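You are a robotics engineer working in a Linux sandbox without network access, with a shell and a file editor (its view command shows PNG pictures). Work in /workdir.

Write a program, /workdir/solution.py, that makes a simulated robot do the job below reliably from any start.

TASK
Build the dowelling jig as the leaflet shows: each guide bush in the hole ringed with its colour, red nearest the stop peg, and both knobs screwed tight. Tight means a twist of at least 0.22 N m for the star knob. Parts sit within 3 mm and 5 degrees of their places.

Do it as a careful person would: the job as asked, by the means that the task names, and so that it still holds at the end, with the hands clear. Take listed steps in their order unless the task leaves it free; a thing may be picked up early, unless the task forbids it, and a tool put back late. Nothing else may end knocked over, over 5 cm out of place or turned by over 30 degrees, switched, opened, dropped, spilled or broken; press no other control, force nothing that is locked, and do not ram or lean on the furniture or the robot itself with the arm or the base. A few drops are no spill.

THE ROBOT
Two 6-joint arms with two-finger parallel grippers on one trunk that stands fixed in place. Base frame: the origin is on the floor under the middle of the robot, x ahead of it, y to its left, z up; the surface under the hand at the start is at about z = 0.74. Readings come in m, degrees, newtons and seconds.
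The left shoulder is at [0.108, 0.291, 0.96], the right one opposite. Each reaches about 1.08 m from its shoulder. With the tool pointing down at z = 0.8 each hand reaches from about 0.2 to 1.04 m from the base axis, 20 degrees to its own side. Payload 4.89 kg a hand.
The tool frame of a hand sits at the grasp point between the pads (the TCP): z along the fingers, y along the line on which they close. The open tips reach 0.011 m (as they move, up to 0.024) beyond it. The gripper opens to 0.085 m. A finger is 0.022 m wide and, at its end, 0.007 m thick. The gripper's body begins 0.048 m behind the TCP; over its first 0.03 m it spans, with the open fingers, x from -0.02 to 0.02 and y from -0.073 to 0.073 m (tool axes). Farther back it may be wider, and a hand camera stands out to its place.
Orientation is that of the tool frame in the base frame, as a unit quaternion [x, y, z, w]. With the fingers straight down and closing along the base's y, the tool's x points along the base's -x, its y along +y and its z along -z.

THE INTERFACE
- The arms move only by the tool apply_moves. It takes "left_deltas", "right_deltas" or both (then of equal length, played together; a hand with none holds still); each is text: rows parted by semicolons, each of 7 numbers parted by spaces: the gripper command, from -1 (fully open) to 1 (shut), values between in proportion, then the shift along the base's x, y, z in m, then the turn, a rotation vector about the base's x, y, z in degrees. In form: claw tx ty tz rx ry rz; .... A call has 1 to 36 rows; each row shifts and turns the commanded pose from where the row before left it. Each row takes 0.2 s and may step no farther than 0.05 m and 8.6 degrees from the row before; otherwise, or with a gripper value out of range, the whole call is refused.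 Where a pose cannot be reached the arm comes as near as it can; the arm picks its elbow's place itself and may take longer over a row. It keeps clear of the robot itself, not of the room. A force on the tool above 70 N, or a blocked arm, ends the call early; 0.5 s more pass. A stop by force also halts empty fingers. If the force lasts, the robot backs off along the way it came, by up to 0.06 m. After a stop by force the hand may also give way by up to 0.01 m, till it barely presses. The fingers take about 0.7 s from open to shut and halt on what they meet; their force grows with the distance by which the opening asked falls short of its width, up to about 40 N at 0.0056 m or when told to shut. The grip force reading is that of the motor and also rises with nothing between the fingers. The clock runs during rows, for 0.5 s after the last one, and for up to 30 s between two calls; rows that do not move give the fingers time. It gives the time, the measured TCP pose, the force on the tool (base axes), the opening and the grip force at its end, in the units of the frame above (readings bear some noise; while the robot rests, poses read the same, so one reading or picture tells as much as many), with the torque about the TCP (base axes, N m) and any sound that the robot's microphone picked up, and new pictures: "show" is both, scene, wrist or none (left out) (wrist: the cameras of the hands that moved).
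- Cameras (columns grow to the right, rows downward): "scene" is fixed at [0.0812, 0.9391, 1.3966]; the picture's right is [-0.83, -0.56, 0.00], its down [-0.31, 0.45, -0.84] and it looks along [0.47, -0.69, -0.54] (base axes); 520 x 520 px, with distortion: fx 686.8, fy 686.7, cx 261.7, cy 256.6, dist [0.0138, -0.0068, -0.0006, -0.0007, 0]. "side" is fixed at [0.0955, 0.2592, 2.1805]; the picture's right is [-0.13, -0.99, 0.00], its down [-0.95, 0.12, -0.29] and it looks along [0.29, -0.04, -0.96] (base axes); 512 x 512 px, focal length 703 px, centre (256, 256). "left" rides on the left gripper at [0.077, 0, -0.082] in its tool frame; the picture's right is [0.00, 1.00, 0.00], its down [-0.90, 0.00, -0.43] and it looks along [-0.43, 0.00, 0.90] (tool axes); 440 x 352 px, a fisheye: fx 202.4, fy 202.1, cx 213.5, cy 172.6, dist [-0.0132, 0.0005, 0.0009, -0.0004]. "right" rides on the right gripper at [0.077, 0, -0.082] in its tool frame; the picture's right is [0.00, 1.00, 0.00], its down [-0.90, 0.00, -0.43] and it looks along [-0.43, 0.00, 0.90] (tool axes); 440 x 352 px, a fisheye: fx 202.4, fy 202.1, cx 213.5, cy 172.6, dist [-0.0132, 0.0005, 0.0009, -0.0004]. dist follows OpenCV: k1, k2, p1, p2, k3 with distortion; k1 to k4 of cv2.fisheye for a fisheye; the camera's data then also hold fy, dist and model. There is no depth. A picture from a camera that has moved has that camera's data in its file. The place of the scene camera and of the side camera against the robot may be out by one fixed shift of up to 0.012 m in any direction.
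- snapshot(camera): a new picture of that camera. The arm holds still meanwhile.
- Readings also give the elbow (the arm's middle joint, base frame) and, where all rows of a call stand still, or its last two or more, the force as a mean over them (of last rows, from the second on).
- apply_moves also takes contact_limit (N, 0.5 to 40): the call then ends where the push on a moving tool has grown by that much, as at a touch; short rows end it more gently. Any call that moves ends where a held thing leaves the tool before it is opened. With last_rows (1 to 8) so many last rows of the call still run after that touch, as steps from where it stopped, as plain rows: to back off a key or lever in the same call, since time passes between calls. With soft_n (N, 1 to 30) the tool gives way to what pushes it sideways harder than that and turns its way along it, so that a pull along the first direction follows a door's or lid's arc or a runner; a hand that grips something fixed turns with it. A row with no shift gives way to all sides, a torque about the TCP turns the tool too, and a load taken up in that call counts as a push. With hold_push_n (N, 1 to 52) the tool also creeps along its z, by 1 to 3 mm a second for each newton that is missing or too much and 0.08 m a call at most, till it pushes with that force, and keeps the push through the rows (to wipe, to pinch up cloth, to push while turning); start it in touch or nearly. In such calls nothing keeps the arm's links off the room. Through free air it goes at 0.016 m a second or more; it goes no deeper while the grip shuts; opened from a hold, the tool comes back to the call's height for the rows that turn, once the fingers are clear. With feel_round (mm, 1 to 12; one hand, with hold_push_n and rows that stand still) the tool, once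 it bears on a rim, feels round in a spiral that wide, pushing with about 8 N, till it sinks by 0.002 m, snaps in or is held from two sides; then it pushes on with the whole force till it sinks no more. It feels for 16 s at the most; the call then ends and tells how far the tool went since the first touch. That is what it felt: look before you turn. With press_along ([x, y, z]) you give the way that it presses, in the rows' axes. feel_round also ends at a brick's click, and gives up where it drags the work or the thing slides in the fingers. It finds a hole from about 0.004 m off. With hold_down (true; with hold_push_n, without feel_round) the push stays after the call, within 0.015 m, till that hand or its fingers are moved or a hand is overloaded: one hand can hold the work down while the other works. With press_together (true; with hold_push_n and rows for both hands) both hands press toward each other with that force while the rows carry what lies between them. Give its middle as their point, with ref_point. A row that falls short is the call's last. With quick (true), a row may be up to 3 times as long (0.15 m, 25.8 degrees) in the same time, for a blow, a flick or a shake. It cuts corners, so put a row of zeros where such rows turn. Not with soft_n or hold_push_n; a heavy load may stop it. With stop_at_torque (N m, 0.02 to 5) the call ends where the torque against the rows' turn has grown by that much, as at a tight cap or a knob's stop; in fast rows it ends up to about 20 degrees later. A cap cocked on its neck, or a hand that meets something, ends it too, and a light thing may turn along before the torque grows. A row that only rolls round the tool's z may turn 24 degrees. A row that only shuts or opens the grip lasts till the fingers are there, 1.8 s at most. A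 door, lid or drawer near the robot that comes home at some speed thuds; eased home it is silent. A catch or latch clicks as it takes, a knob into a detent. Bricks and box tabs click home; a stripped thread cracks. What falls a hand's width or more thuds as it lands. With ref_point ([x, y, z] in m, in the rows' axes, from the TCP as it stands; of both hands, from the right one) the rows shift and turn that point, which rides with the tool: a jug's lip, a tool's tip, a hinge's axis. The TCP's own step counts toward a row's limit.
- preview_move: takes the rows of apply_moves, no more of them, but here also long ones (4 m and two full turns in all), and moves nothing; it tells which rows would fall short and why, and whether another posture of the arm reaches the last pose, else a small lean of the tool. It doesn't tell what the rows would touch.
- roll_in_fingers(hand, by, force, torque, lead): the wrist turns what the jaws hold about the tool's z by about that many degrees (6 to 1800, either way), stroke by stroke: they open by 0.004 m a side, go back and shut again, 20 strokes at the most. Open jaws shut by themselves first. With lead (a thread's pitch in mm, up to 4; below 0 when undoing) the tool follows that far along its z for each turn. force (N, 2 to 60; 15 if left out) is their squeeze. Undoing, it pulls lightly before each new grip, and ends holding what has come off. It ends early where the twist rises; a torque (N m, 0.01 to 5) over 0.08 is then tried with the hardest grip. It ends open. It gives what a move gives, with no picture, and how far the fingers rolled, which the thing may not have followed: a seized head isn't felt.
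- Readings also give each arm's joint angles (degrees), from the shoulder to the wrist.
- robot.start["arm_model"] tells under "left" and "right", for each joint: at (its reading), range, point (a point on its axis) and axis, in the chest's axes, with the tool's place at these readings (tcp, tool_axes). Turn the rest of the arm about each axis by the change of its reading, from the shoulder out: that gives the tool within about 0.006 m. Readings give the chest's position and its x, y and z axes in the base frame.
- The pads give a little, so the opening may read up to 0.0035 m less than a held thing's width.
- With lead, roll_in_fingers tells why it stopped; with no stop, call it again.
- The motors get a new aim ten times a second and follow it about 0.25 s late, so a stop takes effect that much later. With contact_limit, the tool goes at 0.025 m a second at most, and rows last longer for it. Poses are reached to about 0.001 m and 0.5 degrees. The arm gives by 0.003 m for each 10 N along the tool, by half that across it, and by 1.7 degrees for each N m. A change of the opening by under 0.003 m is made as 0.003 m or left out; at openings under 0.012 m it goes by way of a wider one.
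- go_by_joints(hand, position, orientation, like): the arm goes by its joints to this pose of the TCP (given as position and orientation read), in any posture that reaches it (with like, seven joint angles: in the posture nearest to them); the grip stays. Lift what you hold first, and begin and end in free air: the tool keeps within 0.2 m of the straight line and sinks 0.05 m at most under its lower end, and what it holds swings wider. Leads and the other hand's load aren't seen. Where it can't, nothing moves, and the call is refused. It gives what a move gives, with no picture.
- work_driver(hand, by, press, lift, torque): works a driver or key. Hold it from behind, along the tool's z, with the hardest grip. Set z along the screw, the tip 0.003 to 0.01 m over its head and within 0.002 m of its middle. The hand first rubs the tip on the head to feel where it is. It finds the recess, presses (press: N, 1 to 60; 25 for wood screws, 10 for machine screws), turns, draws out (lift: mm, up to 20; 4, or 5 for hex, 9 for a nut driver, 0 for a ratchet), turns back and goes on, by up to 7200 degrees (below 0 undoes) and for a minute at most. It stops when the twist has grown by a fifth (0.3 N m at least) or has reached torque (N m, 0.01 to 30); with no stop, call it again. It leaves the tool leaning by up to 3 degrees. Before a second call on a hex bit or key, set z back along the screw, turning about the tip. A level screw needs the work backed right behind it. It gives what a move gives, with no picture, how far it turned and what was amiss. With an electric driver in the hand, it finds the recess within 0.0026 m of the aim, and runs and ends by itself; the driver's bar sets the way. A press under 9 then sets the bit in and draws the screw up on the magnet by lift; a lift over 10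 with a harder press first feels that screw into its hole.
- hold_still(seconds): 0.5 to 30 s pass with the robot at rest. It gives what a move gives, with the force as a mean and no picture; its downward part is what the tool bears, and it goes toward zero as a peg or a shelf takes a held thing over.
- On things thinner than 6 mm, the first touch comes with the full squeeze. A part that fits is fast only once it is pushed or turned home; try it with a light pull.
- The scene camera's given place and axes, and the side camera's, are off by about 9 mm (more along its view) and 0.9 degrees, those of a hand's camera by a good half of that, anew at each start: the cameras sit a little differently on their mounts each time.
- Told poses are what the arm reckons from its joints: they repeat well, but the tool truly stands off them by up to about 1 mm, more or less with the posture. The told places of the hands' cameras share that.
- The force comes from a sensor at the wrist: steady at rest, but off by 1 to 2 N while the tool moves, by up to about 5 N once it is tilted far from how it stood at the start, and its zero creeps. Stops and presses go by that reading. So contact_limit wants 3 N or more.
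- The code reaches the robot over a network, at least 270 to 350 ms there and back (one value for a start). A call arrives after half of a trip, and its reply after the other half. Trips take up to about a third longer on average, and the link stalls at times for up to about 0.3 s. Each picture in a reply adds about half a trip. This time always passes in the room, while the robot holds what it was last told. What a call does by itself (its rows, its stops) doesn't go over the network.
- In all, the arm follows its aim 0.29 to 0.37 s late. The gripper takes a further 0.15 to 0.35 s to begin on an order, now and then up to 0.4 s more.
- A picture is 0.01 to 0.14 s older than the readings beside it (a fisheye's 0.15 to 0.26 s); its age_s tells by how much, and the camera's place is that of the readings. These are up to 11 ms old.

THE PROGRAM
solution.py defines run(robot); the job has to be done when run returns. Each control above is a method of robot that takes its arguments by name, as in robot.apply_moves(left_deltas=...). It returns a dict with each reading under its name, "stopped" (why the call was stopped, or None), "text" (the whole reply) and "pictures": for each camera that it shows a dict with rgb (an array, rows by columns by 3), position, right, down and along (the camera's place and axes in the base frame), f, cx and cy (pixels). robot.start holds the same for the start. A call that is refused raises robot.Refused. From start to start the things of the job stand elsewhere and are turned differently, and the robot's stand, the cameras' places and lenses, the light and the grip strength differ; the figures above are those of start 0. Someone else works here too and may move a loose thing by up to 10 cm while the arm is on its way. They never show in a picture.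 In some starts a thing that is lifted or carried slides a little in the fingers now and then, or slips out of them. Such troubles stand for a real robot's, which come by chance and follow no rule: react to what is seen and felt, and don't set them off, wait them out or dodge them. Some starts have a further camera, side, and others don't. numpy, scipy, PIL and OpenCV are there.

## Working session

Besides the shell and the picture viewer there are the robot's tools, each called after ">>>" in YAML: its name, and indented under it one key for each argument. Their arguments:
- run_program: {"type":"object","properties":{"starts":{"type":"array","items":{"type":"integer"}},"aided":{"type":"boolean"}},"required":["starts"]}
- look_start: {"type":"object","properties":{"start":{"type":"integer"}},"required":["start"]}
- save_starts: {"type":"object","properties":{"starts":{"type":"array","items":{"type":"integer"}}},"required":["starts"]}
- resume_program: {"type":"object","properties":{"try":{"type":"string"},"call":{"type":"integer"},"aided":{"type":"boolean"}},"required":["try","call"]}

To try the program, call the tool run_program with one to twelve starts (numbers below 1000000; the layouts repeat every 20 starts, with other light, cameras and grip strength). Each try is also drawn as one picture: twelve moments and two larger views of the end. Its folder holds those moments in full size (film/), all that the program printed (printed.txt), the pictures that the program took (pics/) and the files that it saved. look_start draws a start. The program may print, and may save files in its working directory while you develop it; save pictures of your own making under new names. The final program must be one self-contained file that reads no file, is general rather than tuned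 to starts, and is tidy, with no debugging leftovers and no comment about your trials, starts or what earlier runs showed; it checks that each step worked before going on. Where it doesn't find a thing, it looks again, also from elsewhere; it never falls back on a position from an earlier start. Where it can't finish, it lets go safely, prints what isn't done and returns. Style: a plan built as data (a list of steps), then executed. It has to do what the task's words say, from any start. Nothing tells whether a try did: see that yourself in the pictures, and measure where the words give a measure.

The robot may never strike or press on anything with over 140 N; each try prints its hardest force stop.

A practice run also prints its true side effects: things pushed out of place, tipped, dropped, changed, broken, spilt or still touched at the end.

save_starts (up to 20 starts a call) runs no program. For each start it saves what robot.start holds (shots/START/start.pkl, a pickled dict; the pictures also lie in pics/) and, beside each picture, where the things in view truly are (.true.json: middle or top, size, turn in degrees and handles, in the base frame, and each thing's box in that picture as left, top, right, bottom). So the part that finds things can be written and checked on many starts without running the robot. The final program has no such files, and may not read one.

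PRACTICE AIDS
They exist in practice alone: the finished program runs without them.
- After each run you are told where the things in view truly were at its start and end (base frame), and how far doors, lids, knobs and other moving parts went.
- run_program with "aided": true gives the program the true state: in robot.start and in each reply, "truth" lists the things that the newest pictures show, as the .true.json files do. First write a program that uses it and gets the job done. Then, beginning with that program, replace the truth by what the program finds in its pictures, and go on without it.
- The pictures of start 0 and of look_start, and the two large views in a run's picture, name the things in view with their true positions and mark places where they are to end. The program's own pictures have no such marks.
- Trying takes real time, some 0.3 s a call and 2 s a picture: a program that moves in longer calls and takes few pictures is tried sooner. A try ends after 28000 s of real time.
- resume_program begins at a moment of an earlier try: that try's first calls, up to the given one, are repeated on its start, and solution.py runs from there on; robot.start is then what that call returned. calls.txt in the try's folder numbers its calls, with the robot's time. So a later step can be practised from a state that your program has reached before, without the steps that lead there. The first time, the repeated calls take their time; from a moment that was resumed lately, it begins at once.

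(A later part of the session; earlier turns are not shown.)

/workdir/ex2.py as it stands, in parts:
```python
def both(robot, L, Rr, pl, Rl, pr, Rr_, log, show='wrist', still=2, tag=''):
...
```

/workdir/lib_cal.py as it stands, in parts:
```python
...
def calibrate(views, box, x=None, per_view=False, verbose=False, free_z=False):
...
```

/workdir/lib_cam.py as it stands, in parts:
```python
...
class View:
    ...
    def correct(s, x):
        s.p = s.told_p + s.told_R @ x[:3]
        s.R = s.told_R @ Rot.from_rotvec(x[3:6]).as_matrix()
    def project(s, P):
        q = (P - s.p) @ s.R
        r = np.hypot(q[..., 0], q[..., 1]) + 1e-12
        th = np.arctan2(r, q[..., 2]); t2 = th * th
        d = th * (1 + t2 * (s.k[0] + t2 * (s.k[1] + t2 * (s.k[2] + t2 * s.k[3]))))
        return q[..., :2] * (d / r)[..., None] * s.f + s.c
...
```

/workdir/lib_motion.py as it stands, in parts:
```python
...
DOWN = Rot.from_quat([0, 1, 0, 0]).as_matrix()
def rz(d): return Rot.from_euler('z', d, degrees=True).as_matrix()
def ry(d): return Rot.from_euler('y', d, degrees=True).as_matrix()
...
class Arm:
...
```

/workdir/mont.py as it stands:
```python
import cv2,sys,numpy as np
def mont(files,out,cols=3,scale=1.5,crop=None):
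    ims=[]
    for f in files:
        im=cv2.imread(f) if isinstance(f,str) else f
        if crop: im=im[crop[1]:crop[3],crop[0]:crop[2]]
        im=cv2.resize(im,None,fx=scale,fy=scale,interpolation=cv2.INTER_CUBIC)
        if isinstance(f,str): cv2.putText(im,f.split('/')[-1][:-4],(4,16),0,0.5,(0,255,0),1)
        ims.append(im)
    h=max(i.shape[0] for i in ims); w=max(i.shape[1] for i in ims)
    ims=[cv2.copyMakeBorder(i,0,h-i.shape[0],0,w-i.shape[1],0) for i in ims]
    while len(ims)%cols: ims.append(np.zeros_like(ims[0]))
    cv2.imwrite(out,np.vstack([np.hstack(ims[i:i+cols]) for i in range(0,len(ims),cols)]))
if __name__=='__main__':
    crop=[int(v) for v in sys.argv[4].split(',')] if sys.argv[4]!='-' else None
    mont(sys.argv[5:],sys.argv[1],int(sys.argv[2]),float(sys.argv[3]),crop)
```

```bash
cd /workdir; grep -v '^ *$' runs/005_start0/printed.txt | cut -c1-900
```

```text
go 2.5 [0.5997, -0.3506, 0.8998] [0.0, 1.0, 0.0, 0.0] [0.1, -0.4, 1.0] [0.81, -0.99, 0.64] 0.0851 0.1 None (array([ 0.5226, -0.3503,  0.983 ]), array([ 0.4308, -0.0002, -0.9025]))
snap None None None None None None None None (array([ 0.5225, -0.3501,  0.9831]), array([ 0.431 , -0.0004, -0.9024]))
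snap None None None None None None None None (array([ 0.5225, -0.3501,  0.9831]), array([ 0.431 , -0.0003, -0.9023]))
hold 5.1 [0.5996, -0.3504, 0.8999] [0.0, 1.0, 0.0, 0.0] [0.6, -0.2, 0.7] [0.45, -0.45, 0.92] 0.0851 0.1 None 
hold 6.5 [0.5996, -0.3504, 0.8999] [0.0, 1.0, 0.0, 0.0] [0.7, -0.4, 0.8] [0.39, -0.42, 0.9] 0.0851 0.0 None 
hold 7.9 [0.5996, -0.3504, 0.8999] [0.0, 1.0, 0.0, 0.0] [0.5, -0.6, 0.8] [0.38, -0.46, 0.89] 0.0851 0.0 None 
snap None None None None None None None None (array([ 0.5225, -0.3501,  0.9831]), array([ 0.431 , -0.0003, -0.9024]))
zero 10.1 [0.5996, -0.3504, 0.8999] [0.0, 1.0, 0.0, 0.0] [0.5, -0.5, 1.0] [0.36, -0.43, 0.87] 0.0851 0.0 None (array([ 0.5225, -0.3501,  0.9831]), array([ 0.431 , -0.0003, -0.9024]))
go 12.2 [0.5502, -0.3002, 0.8502] [0.0, 1.0, 0.0, 0.0] [1.0, -1.0, 0.6] [0.67, -0.49, 0.29] 0.0851 0.0 None (array([ 0.4728, -0.2998,  0.9337]), array([ 0.431 , -0.    , -0.9023]))
snap None None None None None None None None (array([ 0.4728, -0.2999,  0.9338]), array([ 0.431 , -0.    , -0.9024]))
snap None None None None None None None None (array([ 0.4728, -0.2999,  0.9338]), array([ 0.4309, -0.    , -0.9024]))
hold 14.9 [0.5502, -0.3002, 0.8502] [0.0, 1.0, 0.0, 0.0] [0.9, -1.1, 0.2] [0.91, -1.07, 0.49] 0.0851 0.1 None 
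hold 16.4 [0.5502, -0.3002, 0.8502] [0.0, 1.0, 0.0, 0.0] [0.9, -1.2, 0.3] [0.93, -1.1, 0.47] 0.0851 0.0 None 
hold 17.8 [0.5502, -0.3002, 0.8502] [0.0, 1.0, 0.0, 0.0] [0.9, -1.2, 0.4] [0.89, -1.09, 0.41] 0.0851 0.1 None 
snap None None None None None None None None (array([ 0.4728, -0.2999,  0.9338]), array([ 0.4309, -0.    , -0.9024]))
zero 19.8 [0.5502, -0.3002, 0.8502] [0.0, 1.0, 0.0, 0.0] [0.7, -1.0, 0.3] [0.91, -1.11, 0.4] 0.0851 0.1 None (array([ 0.4728, -0.2999,  0.9338]), array([ 0.4309, -0.    , -0.9024]))
claw -1 23.3 [0.6001, -0.3594, 0.7848] [0.0, 1.0, 0.0, 0.0] [0.2, -1.0, 0.0] [0.63, -1.05, 0.16] 0.0851 0.0 None (array([ 0.5228, -0.3586,  0.8677]), array([ 0.431 , -0.0001, -0.9023]))
touch 27.1 [0.6007, -0.3601, 0.7507] [0.0, 1.0, 0.0, 0.0] [1.0, 0.2, 1.0] None 0.0851 0.0 stopped in row 14 (right hand): the force on the tool changed by as much as was asked; the commanded pose now lies on the row's line, as far along as the tool got 
zero 28.7 [0.6007, -0.3601, 0.7507] [0.0, 1.0, 0.0, 0.0] [0.9, 0.0, 1.2] [0.49, -0.07, 1.08] 0.0851 0.2 None 
up 30.4 [0.6004, -0.3597, 0.7707] [0.0, 1.0, 0.0, 0.0] [0.8, -0.1, 0.2] [0.36, -0.46, 0.02] 0.0851 0.1 None 
claw -0.5 32.5 [0.6005, -0.3597, 0.7706] [0.0, 1.0, 0.0, 0.0] [0.6, -0.3, -0.2] [0.69, -0.44, -0.04] 0.0642 0.1 None (array([ 0.5233, -0.3594,  0.8539]), array([ 0.4313, -0.0001, -0.9022]))
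touch 34.9 [0.6006, -0.3597, 0.7577] [0.0, 1.0, 0.0, 0.0] [0.9, 0.0, 0.9] None 0.0642 0.1 stopped in row 6 (right hand): the force on the tool changed by as much as was asked; the commanded pose now lies on the row's line, as far along as the tool got 
zero 36.5 [0.6006, -0.3597, 0.7577] [0.0, 1.0, 0.0, 0.0] [1.0, -0.3, 0.0] [1.02, -0.4, 0.1] 0.0642 0.1 None 
up 38.2 [0.6001, -0.3598, 0.7773] [0.0, 1.0, 0.0, 0.0] [-0.3, -0.1, -0.5] [-0.29, -0.45, -0.26] 0.0642 0.0 None 
claw 0 40.1 [0.6001, -0.3598, 0.7772] [0.0, 1.0, 0.0, 0.0] [-0.1, -0.3, -0.7] [-0.05, -0.24, -0.48] 0.0426 0.1 None (array([ 0.5227, -0.3593,  0.8605]), array([ 0.431 , -0.0001, -0.9023]))
touch 42.7 [0.6005, -0.36, 0.7623] [0.0, 1.0, 0.0, 0.0] [0.3, -0.3, 0.9] None 0.0426 0.1 stopped in row 7 (right hand): the force on the tool changed by as much as was asked; the commanded pose now lies on the row's line, as far along as the tool got 
zero 44.2 [0.6005, -0.36, 0.7623] [0.0, 1.0, 0.0, 0.0] [0.0, -0.2, 0.5] [0.08, -0.42, 0.56] 0.0426 0.0 None 
up 46.0 [0.6, -0.3599, 0.782] [0.0, 1.0, 0.0, 0.0] [-0.6, -0.6, 0.1] [-0.38, -0.65, 0.17] 0.0426 0.0 None 
claw 0.3 47.9 [0.6, -0.3599, 0.7818] [0.0, 1.0, 0.0, 0.0] [-0.5, -0.4, 0.1] [-0.44, -0.6, 0.08] 0.0304 0.0 None (array([ 0.5228, -0.3593,  0.8652]), array([ 0.4309, -0.0003, -0.9024]))
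touch 50.6 [0.6002, -0.3601, 0.7636] [0.0, 1.0, 0.0, 0.0] [-0.2, -1.3, 1.8] None 0.0304 0.0 stopped in row 8 (right hand): the force on the tool changed by as much as was asked; the commanded pose now lies on the row's line, as far along as the tool got 
zero 52.2 [0.6003, -0.3601, 0.7636] [0.0, 1.0, 0.0, 0.0] [0.0, -1.6, 1.0] [0.05, -1.42, 0.93] 0.0304 0.1 None 
up 53.8 [0.5998, -0.36, 0.7832] [0.0, 1.0, 0.0, 0.0] [0.6, -1.1, -1.0] [0.33, -0.79, -0.6] 0.0304 0.1 None 
claw 0.6 55.7 [0.5998, -0.36, 0.7831] [0.0, 1.0, 0.0, 0.0] [0.7, -1.1, -1.0] [0.61, -1.0, -0.89] 0.0171 0.1 None (array([ 0.5227, -0.3595,  0.8665]), array([ 0.4308,  0.    , -0.9024]))
touch 58.5 [0.6, -0.36, 0.7642] [0.0, 1.0, 0.0, 0.0] [0.2, -0.5, 1.3] None 0.0171 0.1 stopped in row 9 (right hand): the force on the tool changed by as much as was asked; the commanded pose now lies on the row's line, as far along as the tool got 
zero 60.2 [0.6, -0.36, 0.7642] [0.0, 1.0, 0.0, 0.0] [0.6, -0.9, 0.6] [0.31, -0.66, 0.65] 0.0171 0.1 None 
up 61.8 [0.5999, -0.3597, 0.7838] [0.0, 1.0, 0.0, 0.0] [0.7, -0.8, -0.2] [0.44, -0.8, -0.13] 0.0171 0.1 None 
claw 1 63.8 [0.6, -0.3597, 0.7837] [0.0, 1.0, 0.0, 0.0] [0.6, -0.8, -0.2] [0.67, -0.72, -0.21] 0.0 29.7 None (array([ 0.5227, -0.3591,  0.8675]), array([ 0.4309, -0.0003, -0.9024]))
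touch 66.6 [0.5999, -0.3597, 0.7639] [0.0, 1.0, 0.0, 0.0] [0.2, -0.5, 0.8] None 0.0 30.0 stopped in row 9 (right hand): the force on the tool changed by as much as was asked; the commanded pose now lies on the row's line, as far along as the tool got 
t: 66.6
left_position: [0.615, 0.4835, 1.0676]
left_orientation: [0.0, 1.0, 0.0, 0.0]
left_force: [0.6, 0.3, 0.2]
left_wrist_torque: [-0.06, 0.09, 0.0]
left_grip_width: 0.0851
left_grasp_force: 0.1
left_joint angles: [-20.4, 7.7, 0.0, 92.8, 100.5, 90.0, -20.4]
left_elbow: [0.1159, 0.433, 1.3809]
right_position: [0.5999, -0.3597, 0.7639]
right_orientation: [0.0, 1.0, 0.0, 0.0]
right_force: [0.2, -0.5, 0.8]
right_wrist_torque: [0.08, 0.01, 0.04]
right_grip_width: 0.0
right_grasp_force: 30.0
right_joint angles: [-7.9, 29.2, 0.0, 116.8, 146.0, 90.0, -7.9]
right_elbow: [0.2659, -0.442, 1.331]
right joints allow a turn about the tool's z of: [180.0, -160.0]
chest position: [0.0, 0.0001, 0.9599]
chest axes: [[1.0, 0.0, 0.0], [0.0, 1.0, 0.0], [0.0, 0.0, 1.0]]
stopped in row 9 (right hand): the force on the tool changed by as much as was asked; the commanded pose now lies on the row's line, as far along as the tool got
zero 68.1 [0.6, -0.3597, 0.7639] [0.0, 1.0, 0.0, 0.0] [0.1, -0.8, 0.8] [0.22, -0.76, 0.67] 0.0 29.7 None 
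push 69.9 [0.6, -0.3597, 0.7639] [0.0, 1.0, 0.0, 0.0] [-0.4, -0.5, 3.4] [-0.31, -0.63, 3.24] 0.0 29.8 None 
push 71.7 [0.6, -0.3597, 0.7639] [0.0, 1.0, 0.0, 0.0] [-0.7, -1.0, 5.6] [-0.9, -0.64, 5.71] 0.0 29.8 None 
push 73.5 [0.6, -0.3597, 0.7638] [0.0, 1.0, 0.0, 0.0] [-1.9, -0.5, 8.1] [-1.58, -0.67, 8.25] 0.0 29.8 None 
push 75.3 [0.6, -0.3597, 0.7638] [0.0, 1.0, 0.0, 0.0] [-2.5, -0.6, 11.0] [-2.27, -0.62, 10.74] 0.0 29.8 None 
zero 76.9 [0.6, -0.3597, 0.7638] [0.0, 1.0, 0.0, 0.0] [-2.3, -1.0, 10.7] [-2.26, -0.67, 10.77] 0.0 30.1 None 
up 78.5 [0.5996, -0.3597, 0.7799] [0.0, 1.0, 0.0, 0.0] [0.0, -0.3, -0.7] [-0.03, -0.61, -0.45] 0.0 28.9 None 
{'stopped': None, 'text': 'right hand would fall short: row 1 (row 1: joint 3 at its end (1 is at the shoulder); short by 0.394 m and 0.0 degrees; no clear posture reaches the last pose from here)', 'right hand would fall short': 'row 1 (row 1: joint 3 at its end (1 is at the shoulder); short by 0.394 m and 0.0 degrees; no clear posture reaches the last pose from here)', 'pictures': {}}
{'stopped': None, 'text': 'right hand would fall short: row 2 (row 2: joint 6 at its end (1 is at the shoulder); short by 0.001 m and 22.0 degrees; another posture of the arm reaches the last pose)', 'right hand would fall short': 'row 2 (row 2: joint 6 at its end (1 is at the shoulder); short by 0.001 m and 22.0 degrees; another posture of the arm reaches the last pose)', 'pictures': {}}
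{'stopped': None, 'text': 'every row is in reach', 'every row is in reach': '', 'pictures': {}}
```

```bash
cd /workdir; cat > ex4.py <<'E'

def run(robot):
    log = [robot.start]
    L, Rr = Arm(robot, 'left', log), Arm(robot, 'right', log)
    for x, y, z, yaw, tilt in [(0.52, 0.40, 0.97, 0, 0), (0.52, 0.26, 0.97, 0, 0), (0.52, 0.30, 0.85, 0, 0), (0.52, 0.30, 0.85, 100, 0), (0.52, 0.30, 0.85, 10, 0), (0.52, 0.30, 0.85, -100, 0),
                               (0.60, 0.30, 0.85, 0, 0), (0.52, 0.36, 0.97, 0, 0)]:
        both(robot, L, Rr, [x, y, z], rz(yaw) @ ry(tilt) @ DOWN, [x, -y, z], rz(-yaw) @ ry(tilt) @ DOWN, log, tag='cal', still=4)
    def look(arm, tag, target, az, el, dist):
        d = np.array([np.cos(np.radians(az)) * np.cos(np.radians(el)), np.sin(np.radians(az)) * np.cos(np.radians(el)), -np.sin(np.radians(el))])
        cam = np.array(target) - d * dist
        tilt = -max(-25, 90 - el - 25.5 - 12 if el < 60 else 0)
        R = rz(az) @ ry(tilt) @ DOWN
        p = cam - R @ [0.077, 0, -0.082]
        def mv(p, R, **k): both(robot, L, Rr, *((p, R, None, None) if arm is L else (None, None, p, R)), log, **k)
        mv([arm.p[0], arm.p[1], 0.9], arm.R, show='none', still=0)
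        mv([p[0], p[1], 0.9], R, show='none', still=0)
        print(tag, p.round(3), tilt)
        mv(p, R, tag=tag, still=4)
    look(L, 'blue', [0.559, 0.43, 0.753], 60, 28, 0.10)
    look(L, 'yellow', [0.5, 0.379, 0.753], 60, 28, 0.10)
    look(L, 'peg', [0.474, 0.481, 0.753], 30, 28, 0.10)
    look(L, 'peg', [0.474, 0.481, 0.77], 0, 88, 0.10)
    look(L, 'fence', [0.395, 0.30, 0.751], 100, 88, 0.12)
    look(L, 'fence', [0.42, 0.16, 0.751], 100, 88, 0.12)
    look(L, 'bar', [0.656, 0.492, 0.758], -16, 88, 0.13)
    look(L, 'bar', [0.63, 0.40, 0.758], -16, 88, 0.12)
    both(robot, L, Rr, [0.5, 0.45, 0.97], DOWN, None, None, log, show='none')
    look(Rr, 'knob', [0.708, -0.199, 0.751], -50, 28, 0.10)
    look(Rr, 'knob', [0.708, -0.199, 0.76], 0, 88, 0.11)
    look(Rr, 'washer', [0.47, -0.187, 0.763], -20, 25, 0.10)
    look(Rr, 'spacer', [0.585, -0.206, 0.774], 0, 88, 0.11)
    look(Rr, 'red', [0.748, 0.067, 0.766], 0, 70, 0.11)
    look(Rr, 'stud', [0.525, 0.03, 0.82], -19, 25, 0.12)
    look(Rr, 'holes', [0.53, 0.06, 0.758], 71, 88, 0.11)
    look(Rr, 'holes', [0.56, 0.2, 0.758], -19, 88, 0.11)
    look(Rr, 'holes', [0.57, 0.12, 0.758], -19, 88, 0.17)
    pickle.dump(log, open('log.pkl', 'wb'))
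E
sed -n '1,/^def run/p' ex2.py | head -n -1 > lib_both.py; cat lib_motion.py lib_both.py ex4.py > solution.py
```

```text
(no output)
```

>>> run_program:
  starts: [0]
  aided: true

```text
start 0: the program ran to its end; ended at 147 s after 60 calls; force stops 0; side effects: none; picture: runs/006_start0/film.png
truly, at the start (base frame, m): black jig base middle [0.581, 0.124, 0.787], turned 71.0 degrees; stop peg middle [0.474, 0.481, 0.758], turned -26.0 degrees; cherry fence middle [0.4, 0.228, 0.751], turned 100.0 degrees; red guide bush middle [0.748, 0.067, 0.753], turned -166.0 degrees; yellow guide bush middle [0.5, 0.379, 0.753], turned 116.0 degrees; blue guide bush middle [0.559, 0.43, 0.753], turned -159.0 degrees; maple guide bar middle [0.656, 0.492, 0.749], turned 74.0 degrees; walnut spacer middle [0.585, -0.206, 0.757], turned 157.0 degrees; wide washer middle [0.47, -0.123, 0.763], turned -90.0 degrees; walnut spacer middle [0.364, -0.015, 0.757], turned 139.0 degrees; wide washer middle [0.47, -0.187, 0.763], turned -90.0 degrees; star knob middle [0.708, -0.199, 0.751], turned -127.0 degrees; star knob middle [0.679, -0.078, 0.751], turned 61.0 degrees
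truly, at the end (base frame, m): black jig base middle [0.581, 0.124, 0.787], turned 71.0 degrees; stop peg middle [0.474, 0.481, 0.758], turned -26.0 degrees; cherry fence middle [0.4, 0.228, 0.751], turned 100.0 degrees; red guide bush middle [0.765, 0.015, 0.753], turned -166.0 degrees; yellow guide bush middle [0.5, 0.379, 0.753], turned 116.0 degrees; blue guide bush middle [0.559, 0.43, 0.753], turned -159.0 degrees; maple guide bar middle [0.657, 0.492, 0.749], turned 74.0 degrees; walnut spacer middle [0.585, -0.206, 0.757], turned 157.0 degrees; wide washer middle [0.47, -0.123, 0.763], turned -90.0 degrees; walnut spacer middle [0.364, -0.015, 0.757], turned 139.0 degrees; wide washer middle [0.47, -0.187, 0.763], turned -90.0 degrees; star knob middle [0.708, -0.199, 0.751], turned -127.0 degrees; star knob middle [0.679, -0.078, 0.751], turned 61.0 degrees; dowelling jig leaflet middle [0.885, 0.161, 0.873], turned -86.0 degrees
blue [0.567 0.444 0.757] -24.5
yellow [0.508 0.393 0.757] -24.5
peg [0.488 0.489 0.757] -24.5
peg [0.548 0.481 0.788] 0
fence [0.382 0.372 0.789] 0
fence [0.407 0.232 0.789] 0
bar [0.726 0.472 0.806] 0
bar [0.7   0.38  0.796] 0
knob [ 0.718 -0.211  0.755] -24.5
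knob [ 0.781 -0.199  0.788] 0
washer [ 0.485 -0.192  0.768] -27.5
spacer [ 0.658 -0.206  0.802] 0
red [0.787 0.067 0.787] 0
stud [0.523 0.031 0.834] -27.5
holes [0.554 0.129 0.786] 0
holes [0.629 0.176 0.786] 0
holes [0.637 0.097 0.846] 0
```

```bash
cd /workdir; cat > dbg.py <<'E'
import pickle,numpy as np,cv2
from lib_cal import *
from mont import mont
def load(run):
    l=pickle.load(open(f'runs/{run}/log.pkl','rb'))
    out=[]
    for h in ('left','right'):
        V=[View(r['pictures'][h]) for r in l if r.get('tag')=='cal']
        box=(0.3,0.8,0.05,0.6) if h=='left' else (0.3,0.8,-0.6,-0.05)
        x,z,q=calibrate(V,box)
        print(h,(x[:3]*1e3).round(2),np.degrees(x[3:]).round(3))
        for r in l[1:]:
            if h in r['pictures']:
                v=View(r['pictures'][h]); v.correct(x); v.tag=r.get('tag'); v.hand=h; out.append(v)
    return out
def plane_view(v,o,ex,ey,w,h,res=0.0001,ticks=True):
    a,b=np.meshgrid(np.arange(-w/2,w/2,res),np.arange(h/2,-h/2,-res))
    P=np.array(o)+a[...,None]*np.array(ex)+b[...,None]*np.array(ey)
    uv=v.project(P).astype(np.float32)
    im=cv2.remap(v.rgb,uv[...,0],uv[...,1],cv2.INTER_CUBIC)[...,::-1].copy()
    if ticks:
        for i in range(-200,200,5):
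            for j in range(-200,200,5):
                c=(int((i*1e-3+w/2)/res),int((h/2-j*1e-3)/res))
                cv2.circle(im,c,1 if (i or j) else 3,(0,255,0) if i%10==0 and j%10==0 else (0,0,255),-1)
    return im
E
python3 - <<'E'
from dbg import *
V=[v for v in load('006_start0') if v.tag!='cal']
pickle.dump(V,open('v/geo.pkl','wb'))
print([v.tag for v in V])
def side(v,c):
    d=np.array(c)-v.p; d[2]=0; d/=np.linalg.norm(d)
    return plane_view(v,c,[d[1],-d[0],0],[0,0,1],0.05,0.06,0.00013)
ims=[side(V[0],[0.559,0.43,0.76]),side(V[1],[0.5,0.379,0.76]),side(V[2],[0.474,0.481,0.76]),side(V[8],[0.708,-0.199,0.76]),side(V[10],[0.47,-0.187,0.76]),side(V[13],[0.525,0.03,0.81]),side(V[12],[0.748,0.067,0.76]),plane_view(V[9],[0.708,-0.199,0.762],[0,-1,0],[1,0,0],0.05,0.06,0.00013)]
mont(ims,'v/a.png',4,1)
E
```

```text
left [ 4.56  0.41 -5.96] [-0.387 -0.122  0.451]
right [ 1.22 -5.25 -4.88] [-0.593  0.22   0.188]
['blue', 'yellow', 'peg', 'peg', 'fence', 'fence', 'bar', 'bar', 'knob', 'knob', 'washer', 'spacer', 'red', 'stud', 'holes', 'holes', 'holes']
```

View /workdir/v/a.png

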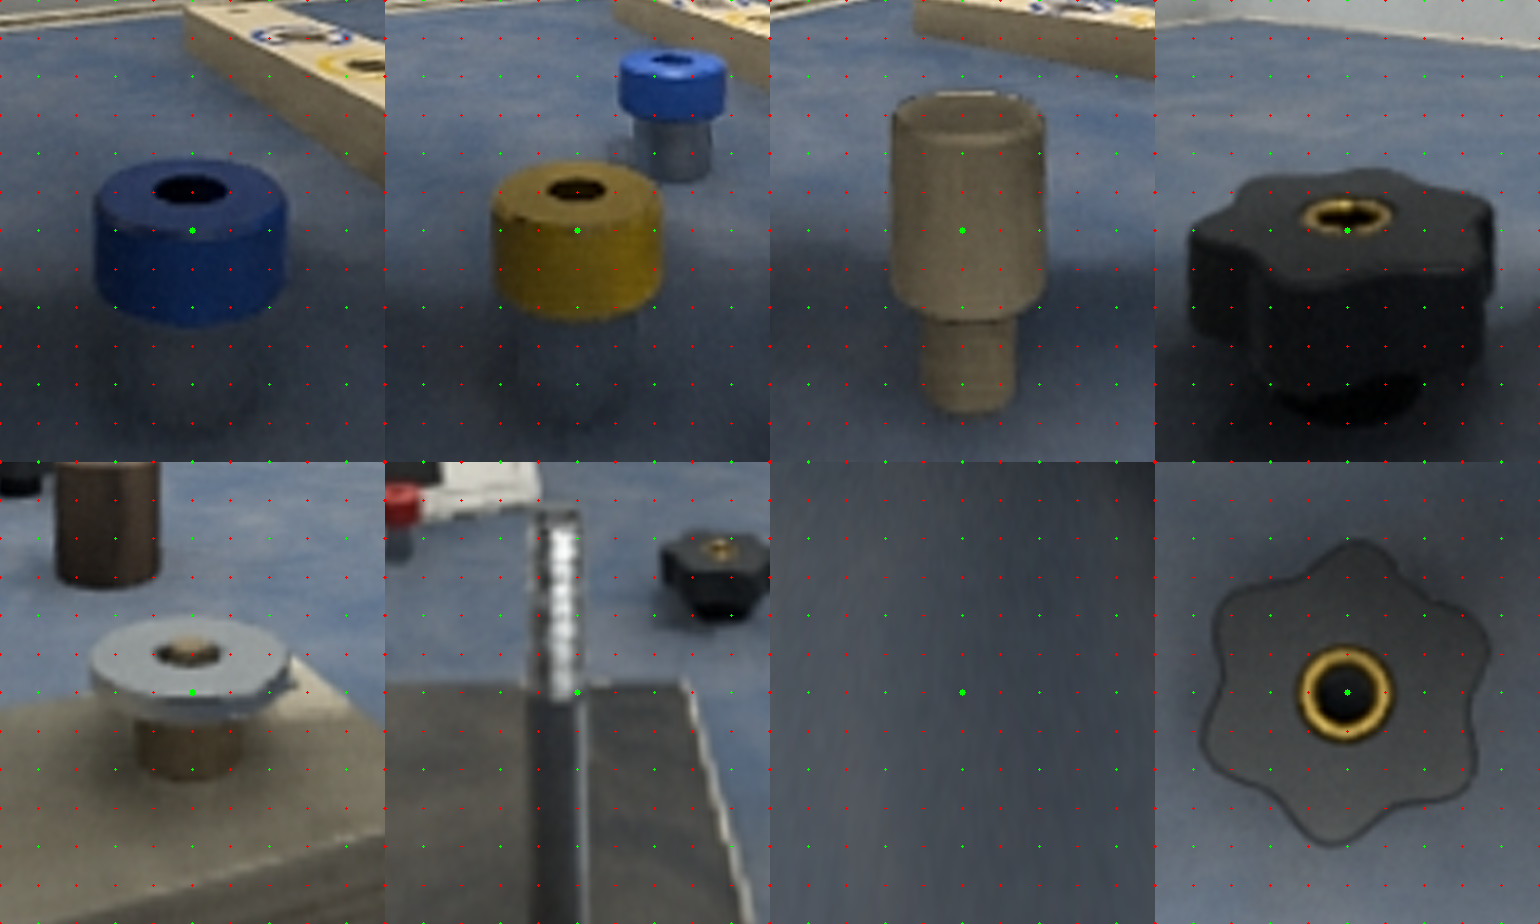

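```bash
cd /workdir; python3 - <<'E'
from dbg import *
V=pickle.load(open('v/geo.pkl','rb'))
def ax(y): y=np.radians(y); return np.array([np.cos(y),np.sin(y),0]),np.array([-np.sin(y),np.cos(y),0])
ex,ey=ax(71); c=np.array([0.581,0.124,0.758])
a=plane_view(V[16],c,ex,ey,0.29,0.16,0.0002)
ex,ey=ax(74); c=np.array([0.6565,0.492,0.758])
b=plane_view(V[6],c,ex,ey,0.29,0.06,0.0002)
ex,ey=ax(100); c=np.array([0.4,0.228,0.751])
d=np.hstack([plane_view(V[5],c-ex*0.0725,ex,ey,0.145,0.06,0.0002),plane_view(V[4],c+ex*0.0725,ex,ey,0.145,0.06,0.0002)])
w=min(a.shape[1],d.shape[1])
cv2.imwrite('v/a.png',np.vstack([a[:,:w],b[:,:w],d[:,:w]]))
E
```

```text
(no output)
```

View /workdir/v/a.png

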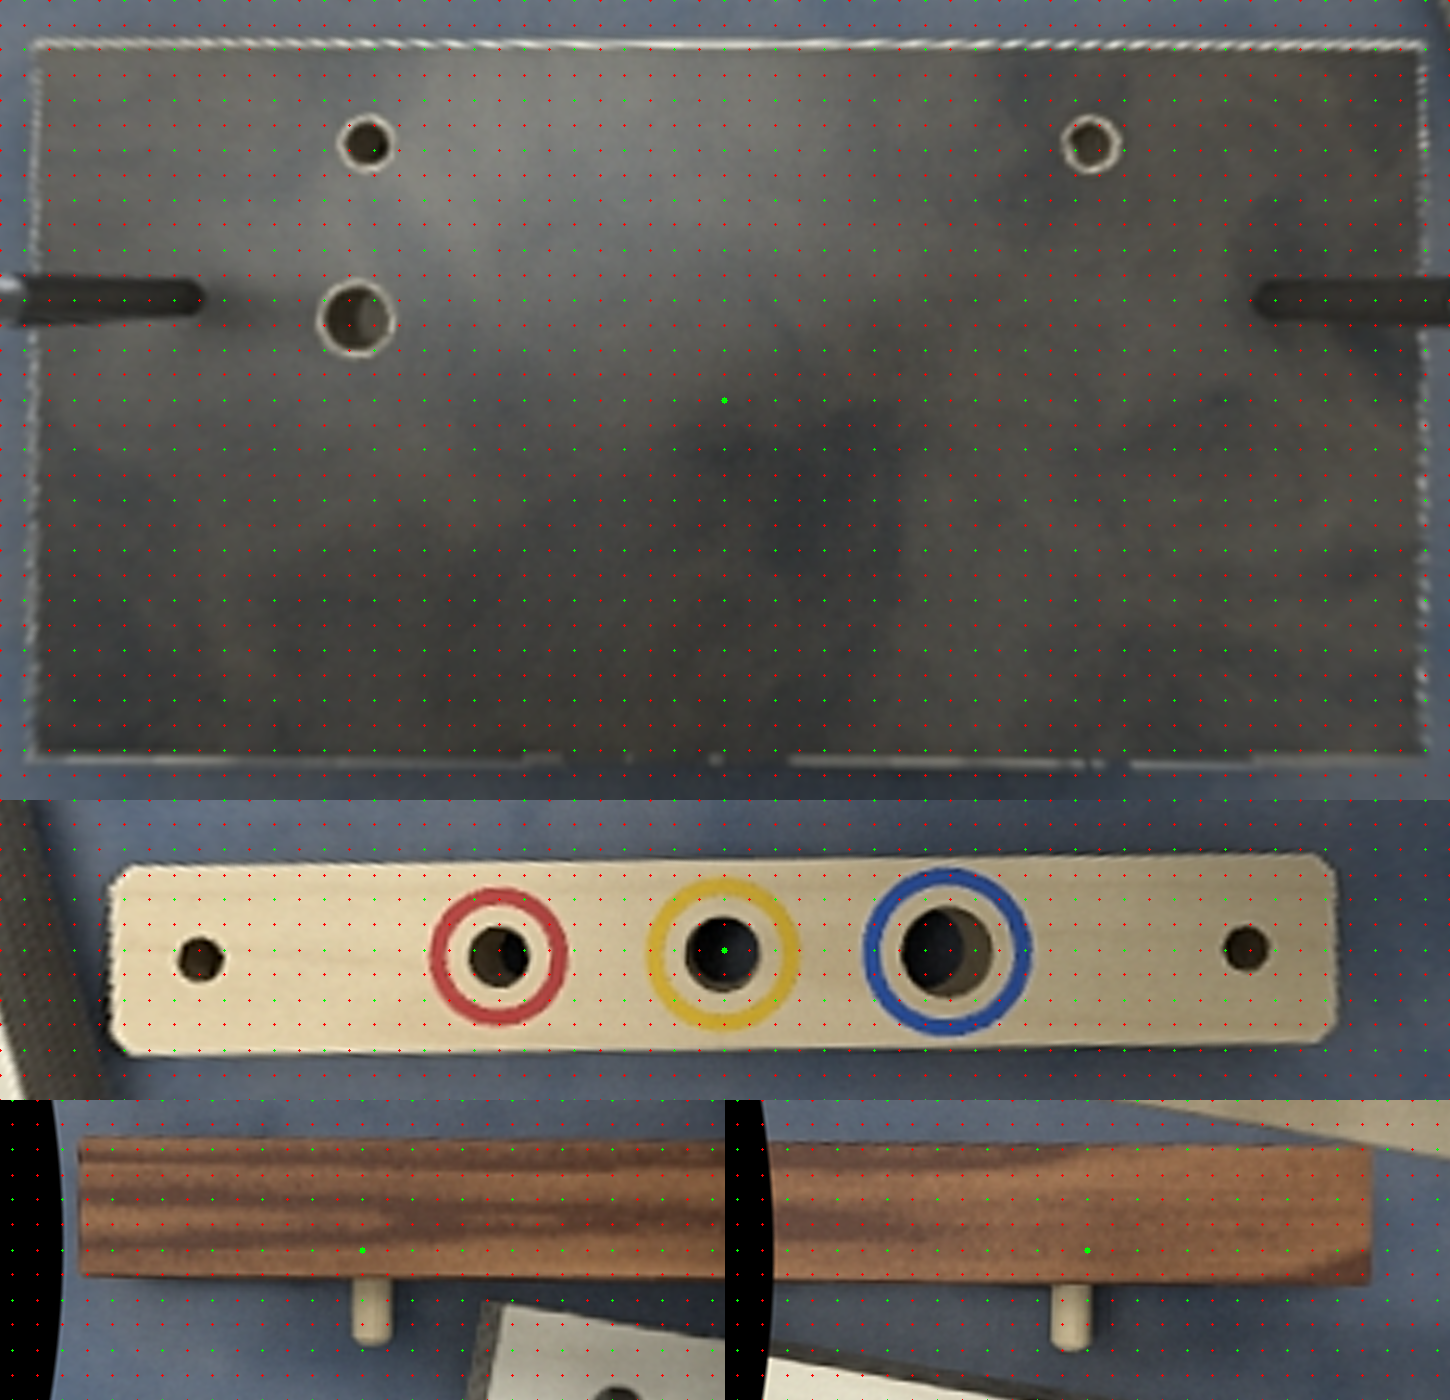

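```bash
cd /workdir; cat > ex5.py <<'E'

def run(robot):
    log = [robot.start]
    L, Rr = Arm(robot, 'left', log), Arm(robot, 'right', log)
    def truth():
        T = {}
        for r in log:
            cur = {}
            for t in r.get('truth', []): cur.setdefault(t['name'], []).append(t)
            for k, v in cur.items():
                if len(v) >= len(T.get(k, [])): T[k] = v
        return T
    for x, y, z, yaw in [(0.52, 0.42, 0.96, 0), (0.52, 0.30, 0.87, 100), (0.56, 0.30, 0.87, 0), (0.52, 0.30, 0.87, -100), (0.52, 0.22, 0.96, 0)]:
        both(robot, L, Rr, [x, y, z], rz(yaw) @ DOWN, [x, -y, z], rz(-yaw) @ DOWN, log, tag='cal', still=3)
    T = truth()
    far = 0.75
    if 'dowelling jig leaflet' in T: far = min(0.78, T['dowelling jig leaflet'][0]['centre'][0] - 0.11)
    both(robot, L, Rr, [0.52, 0.04, 0.96], DOWN, [far, -0.40, 0.95], DOWN, log, tag='survey', still=3)
    both(robot, L, Rr, [far, 0.18, 0.95], DOWN, [far, -0.22, 0.95], DOWN, log, tag='survey', still=3)
    both(robot, L, Rr, [far, 0.42, 0.95], DOWN, [far, -0.02, 0.95], DOWN, log, tag='survey', still=3)
    both(robot, L, Rr, [0.45, 0.45, 0.97], DOWN, [0.45, -0.45, 0.97], DOWN, log, show='none')
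    T = truth()
    rng = np.random.default_rng(int(T['stop peg'][0]['centre'][0] * 1e3))
    for arm in (Rr, L):
        for n, ts in T.items():
            for t in ts:
                c = np.array(t['centre'])
                if 'leaflet' in n: continue
                if n != 'black jig base' and (c[1] > 0) != (arm is L): continue
                long = 'fence' in n or 'bar' in n or 'base' in n
                for k in range(2 if long and 'base' not in n else 1):
                    yaw = rng.uniform(-50, 50)
                    if long and k == 0: yaw = (t['yaw'] + 90 + 90) % 180 - 90
                    if long and k == 1: yaw = (t['yaw'] + 90) % 180 - 90
                    R = rz(yaw) @ DOWN
                    p = c + R @ [-0.03, 0, 0]; p[2] = 0.86
                    both(robot, L, Rr, *((p, R, None, None) if arm is L else (None, None, p, R)), log, tag=n, still=3)
        p = [0.45, 0.45 if arm is L else -0.45, 0.97]
        both(robot, L, Rr, *((p, DOWN, None, None) if arm is L else (None, None, p, DOWN)), log, show='none')
    pickle.dump(log, open('log.pkl', 'wb'))
E
cat lib_motion.py lib_both.py ex5.py > solution.py
```

```text
(no output)
```

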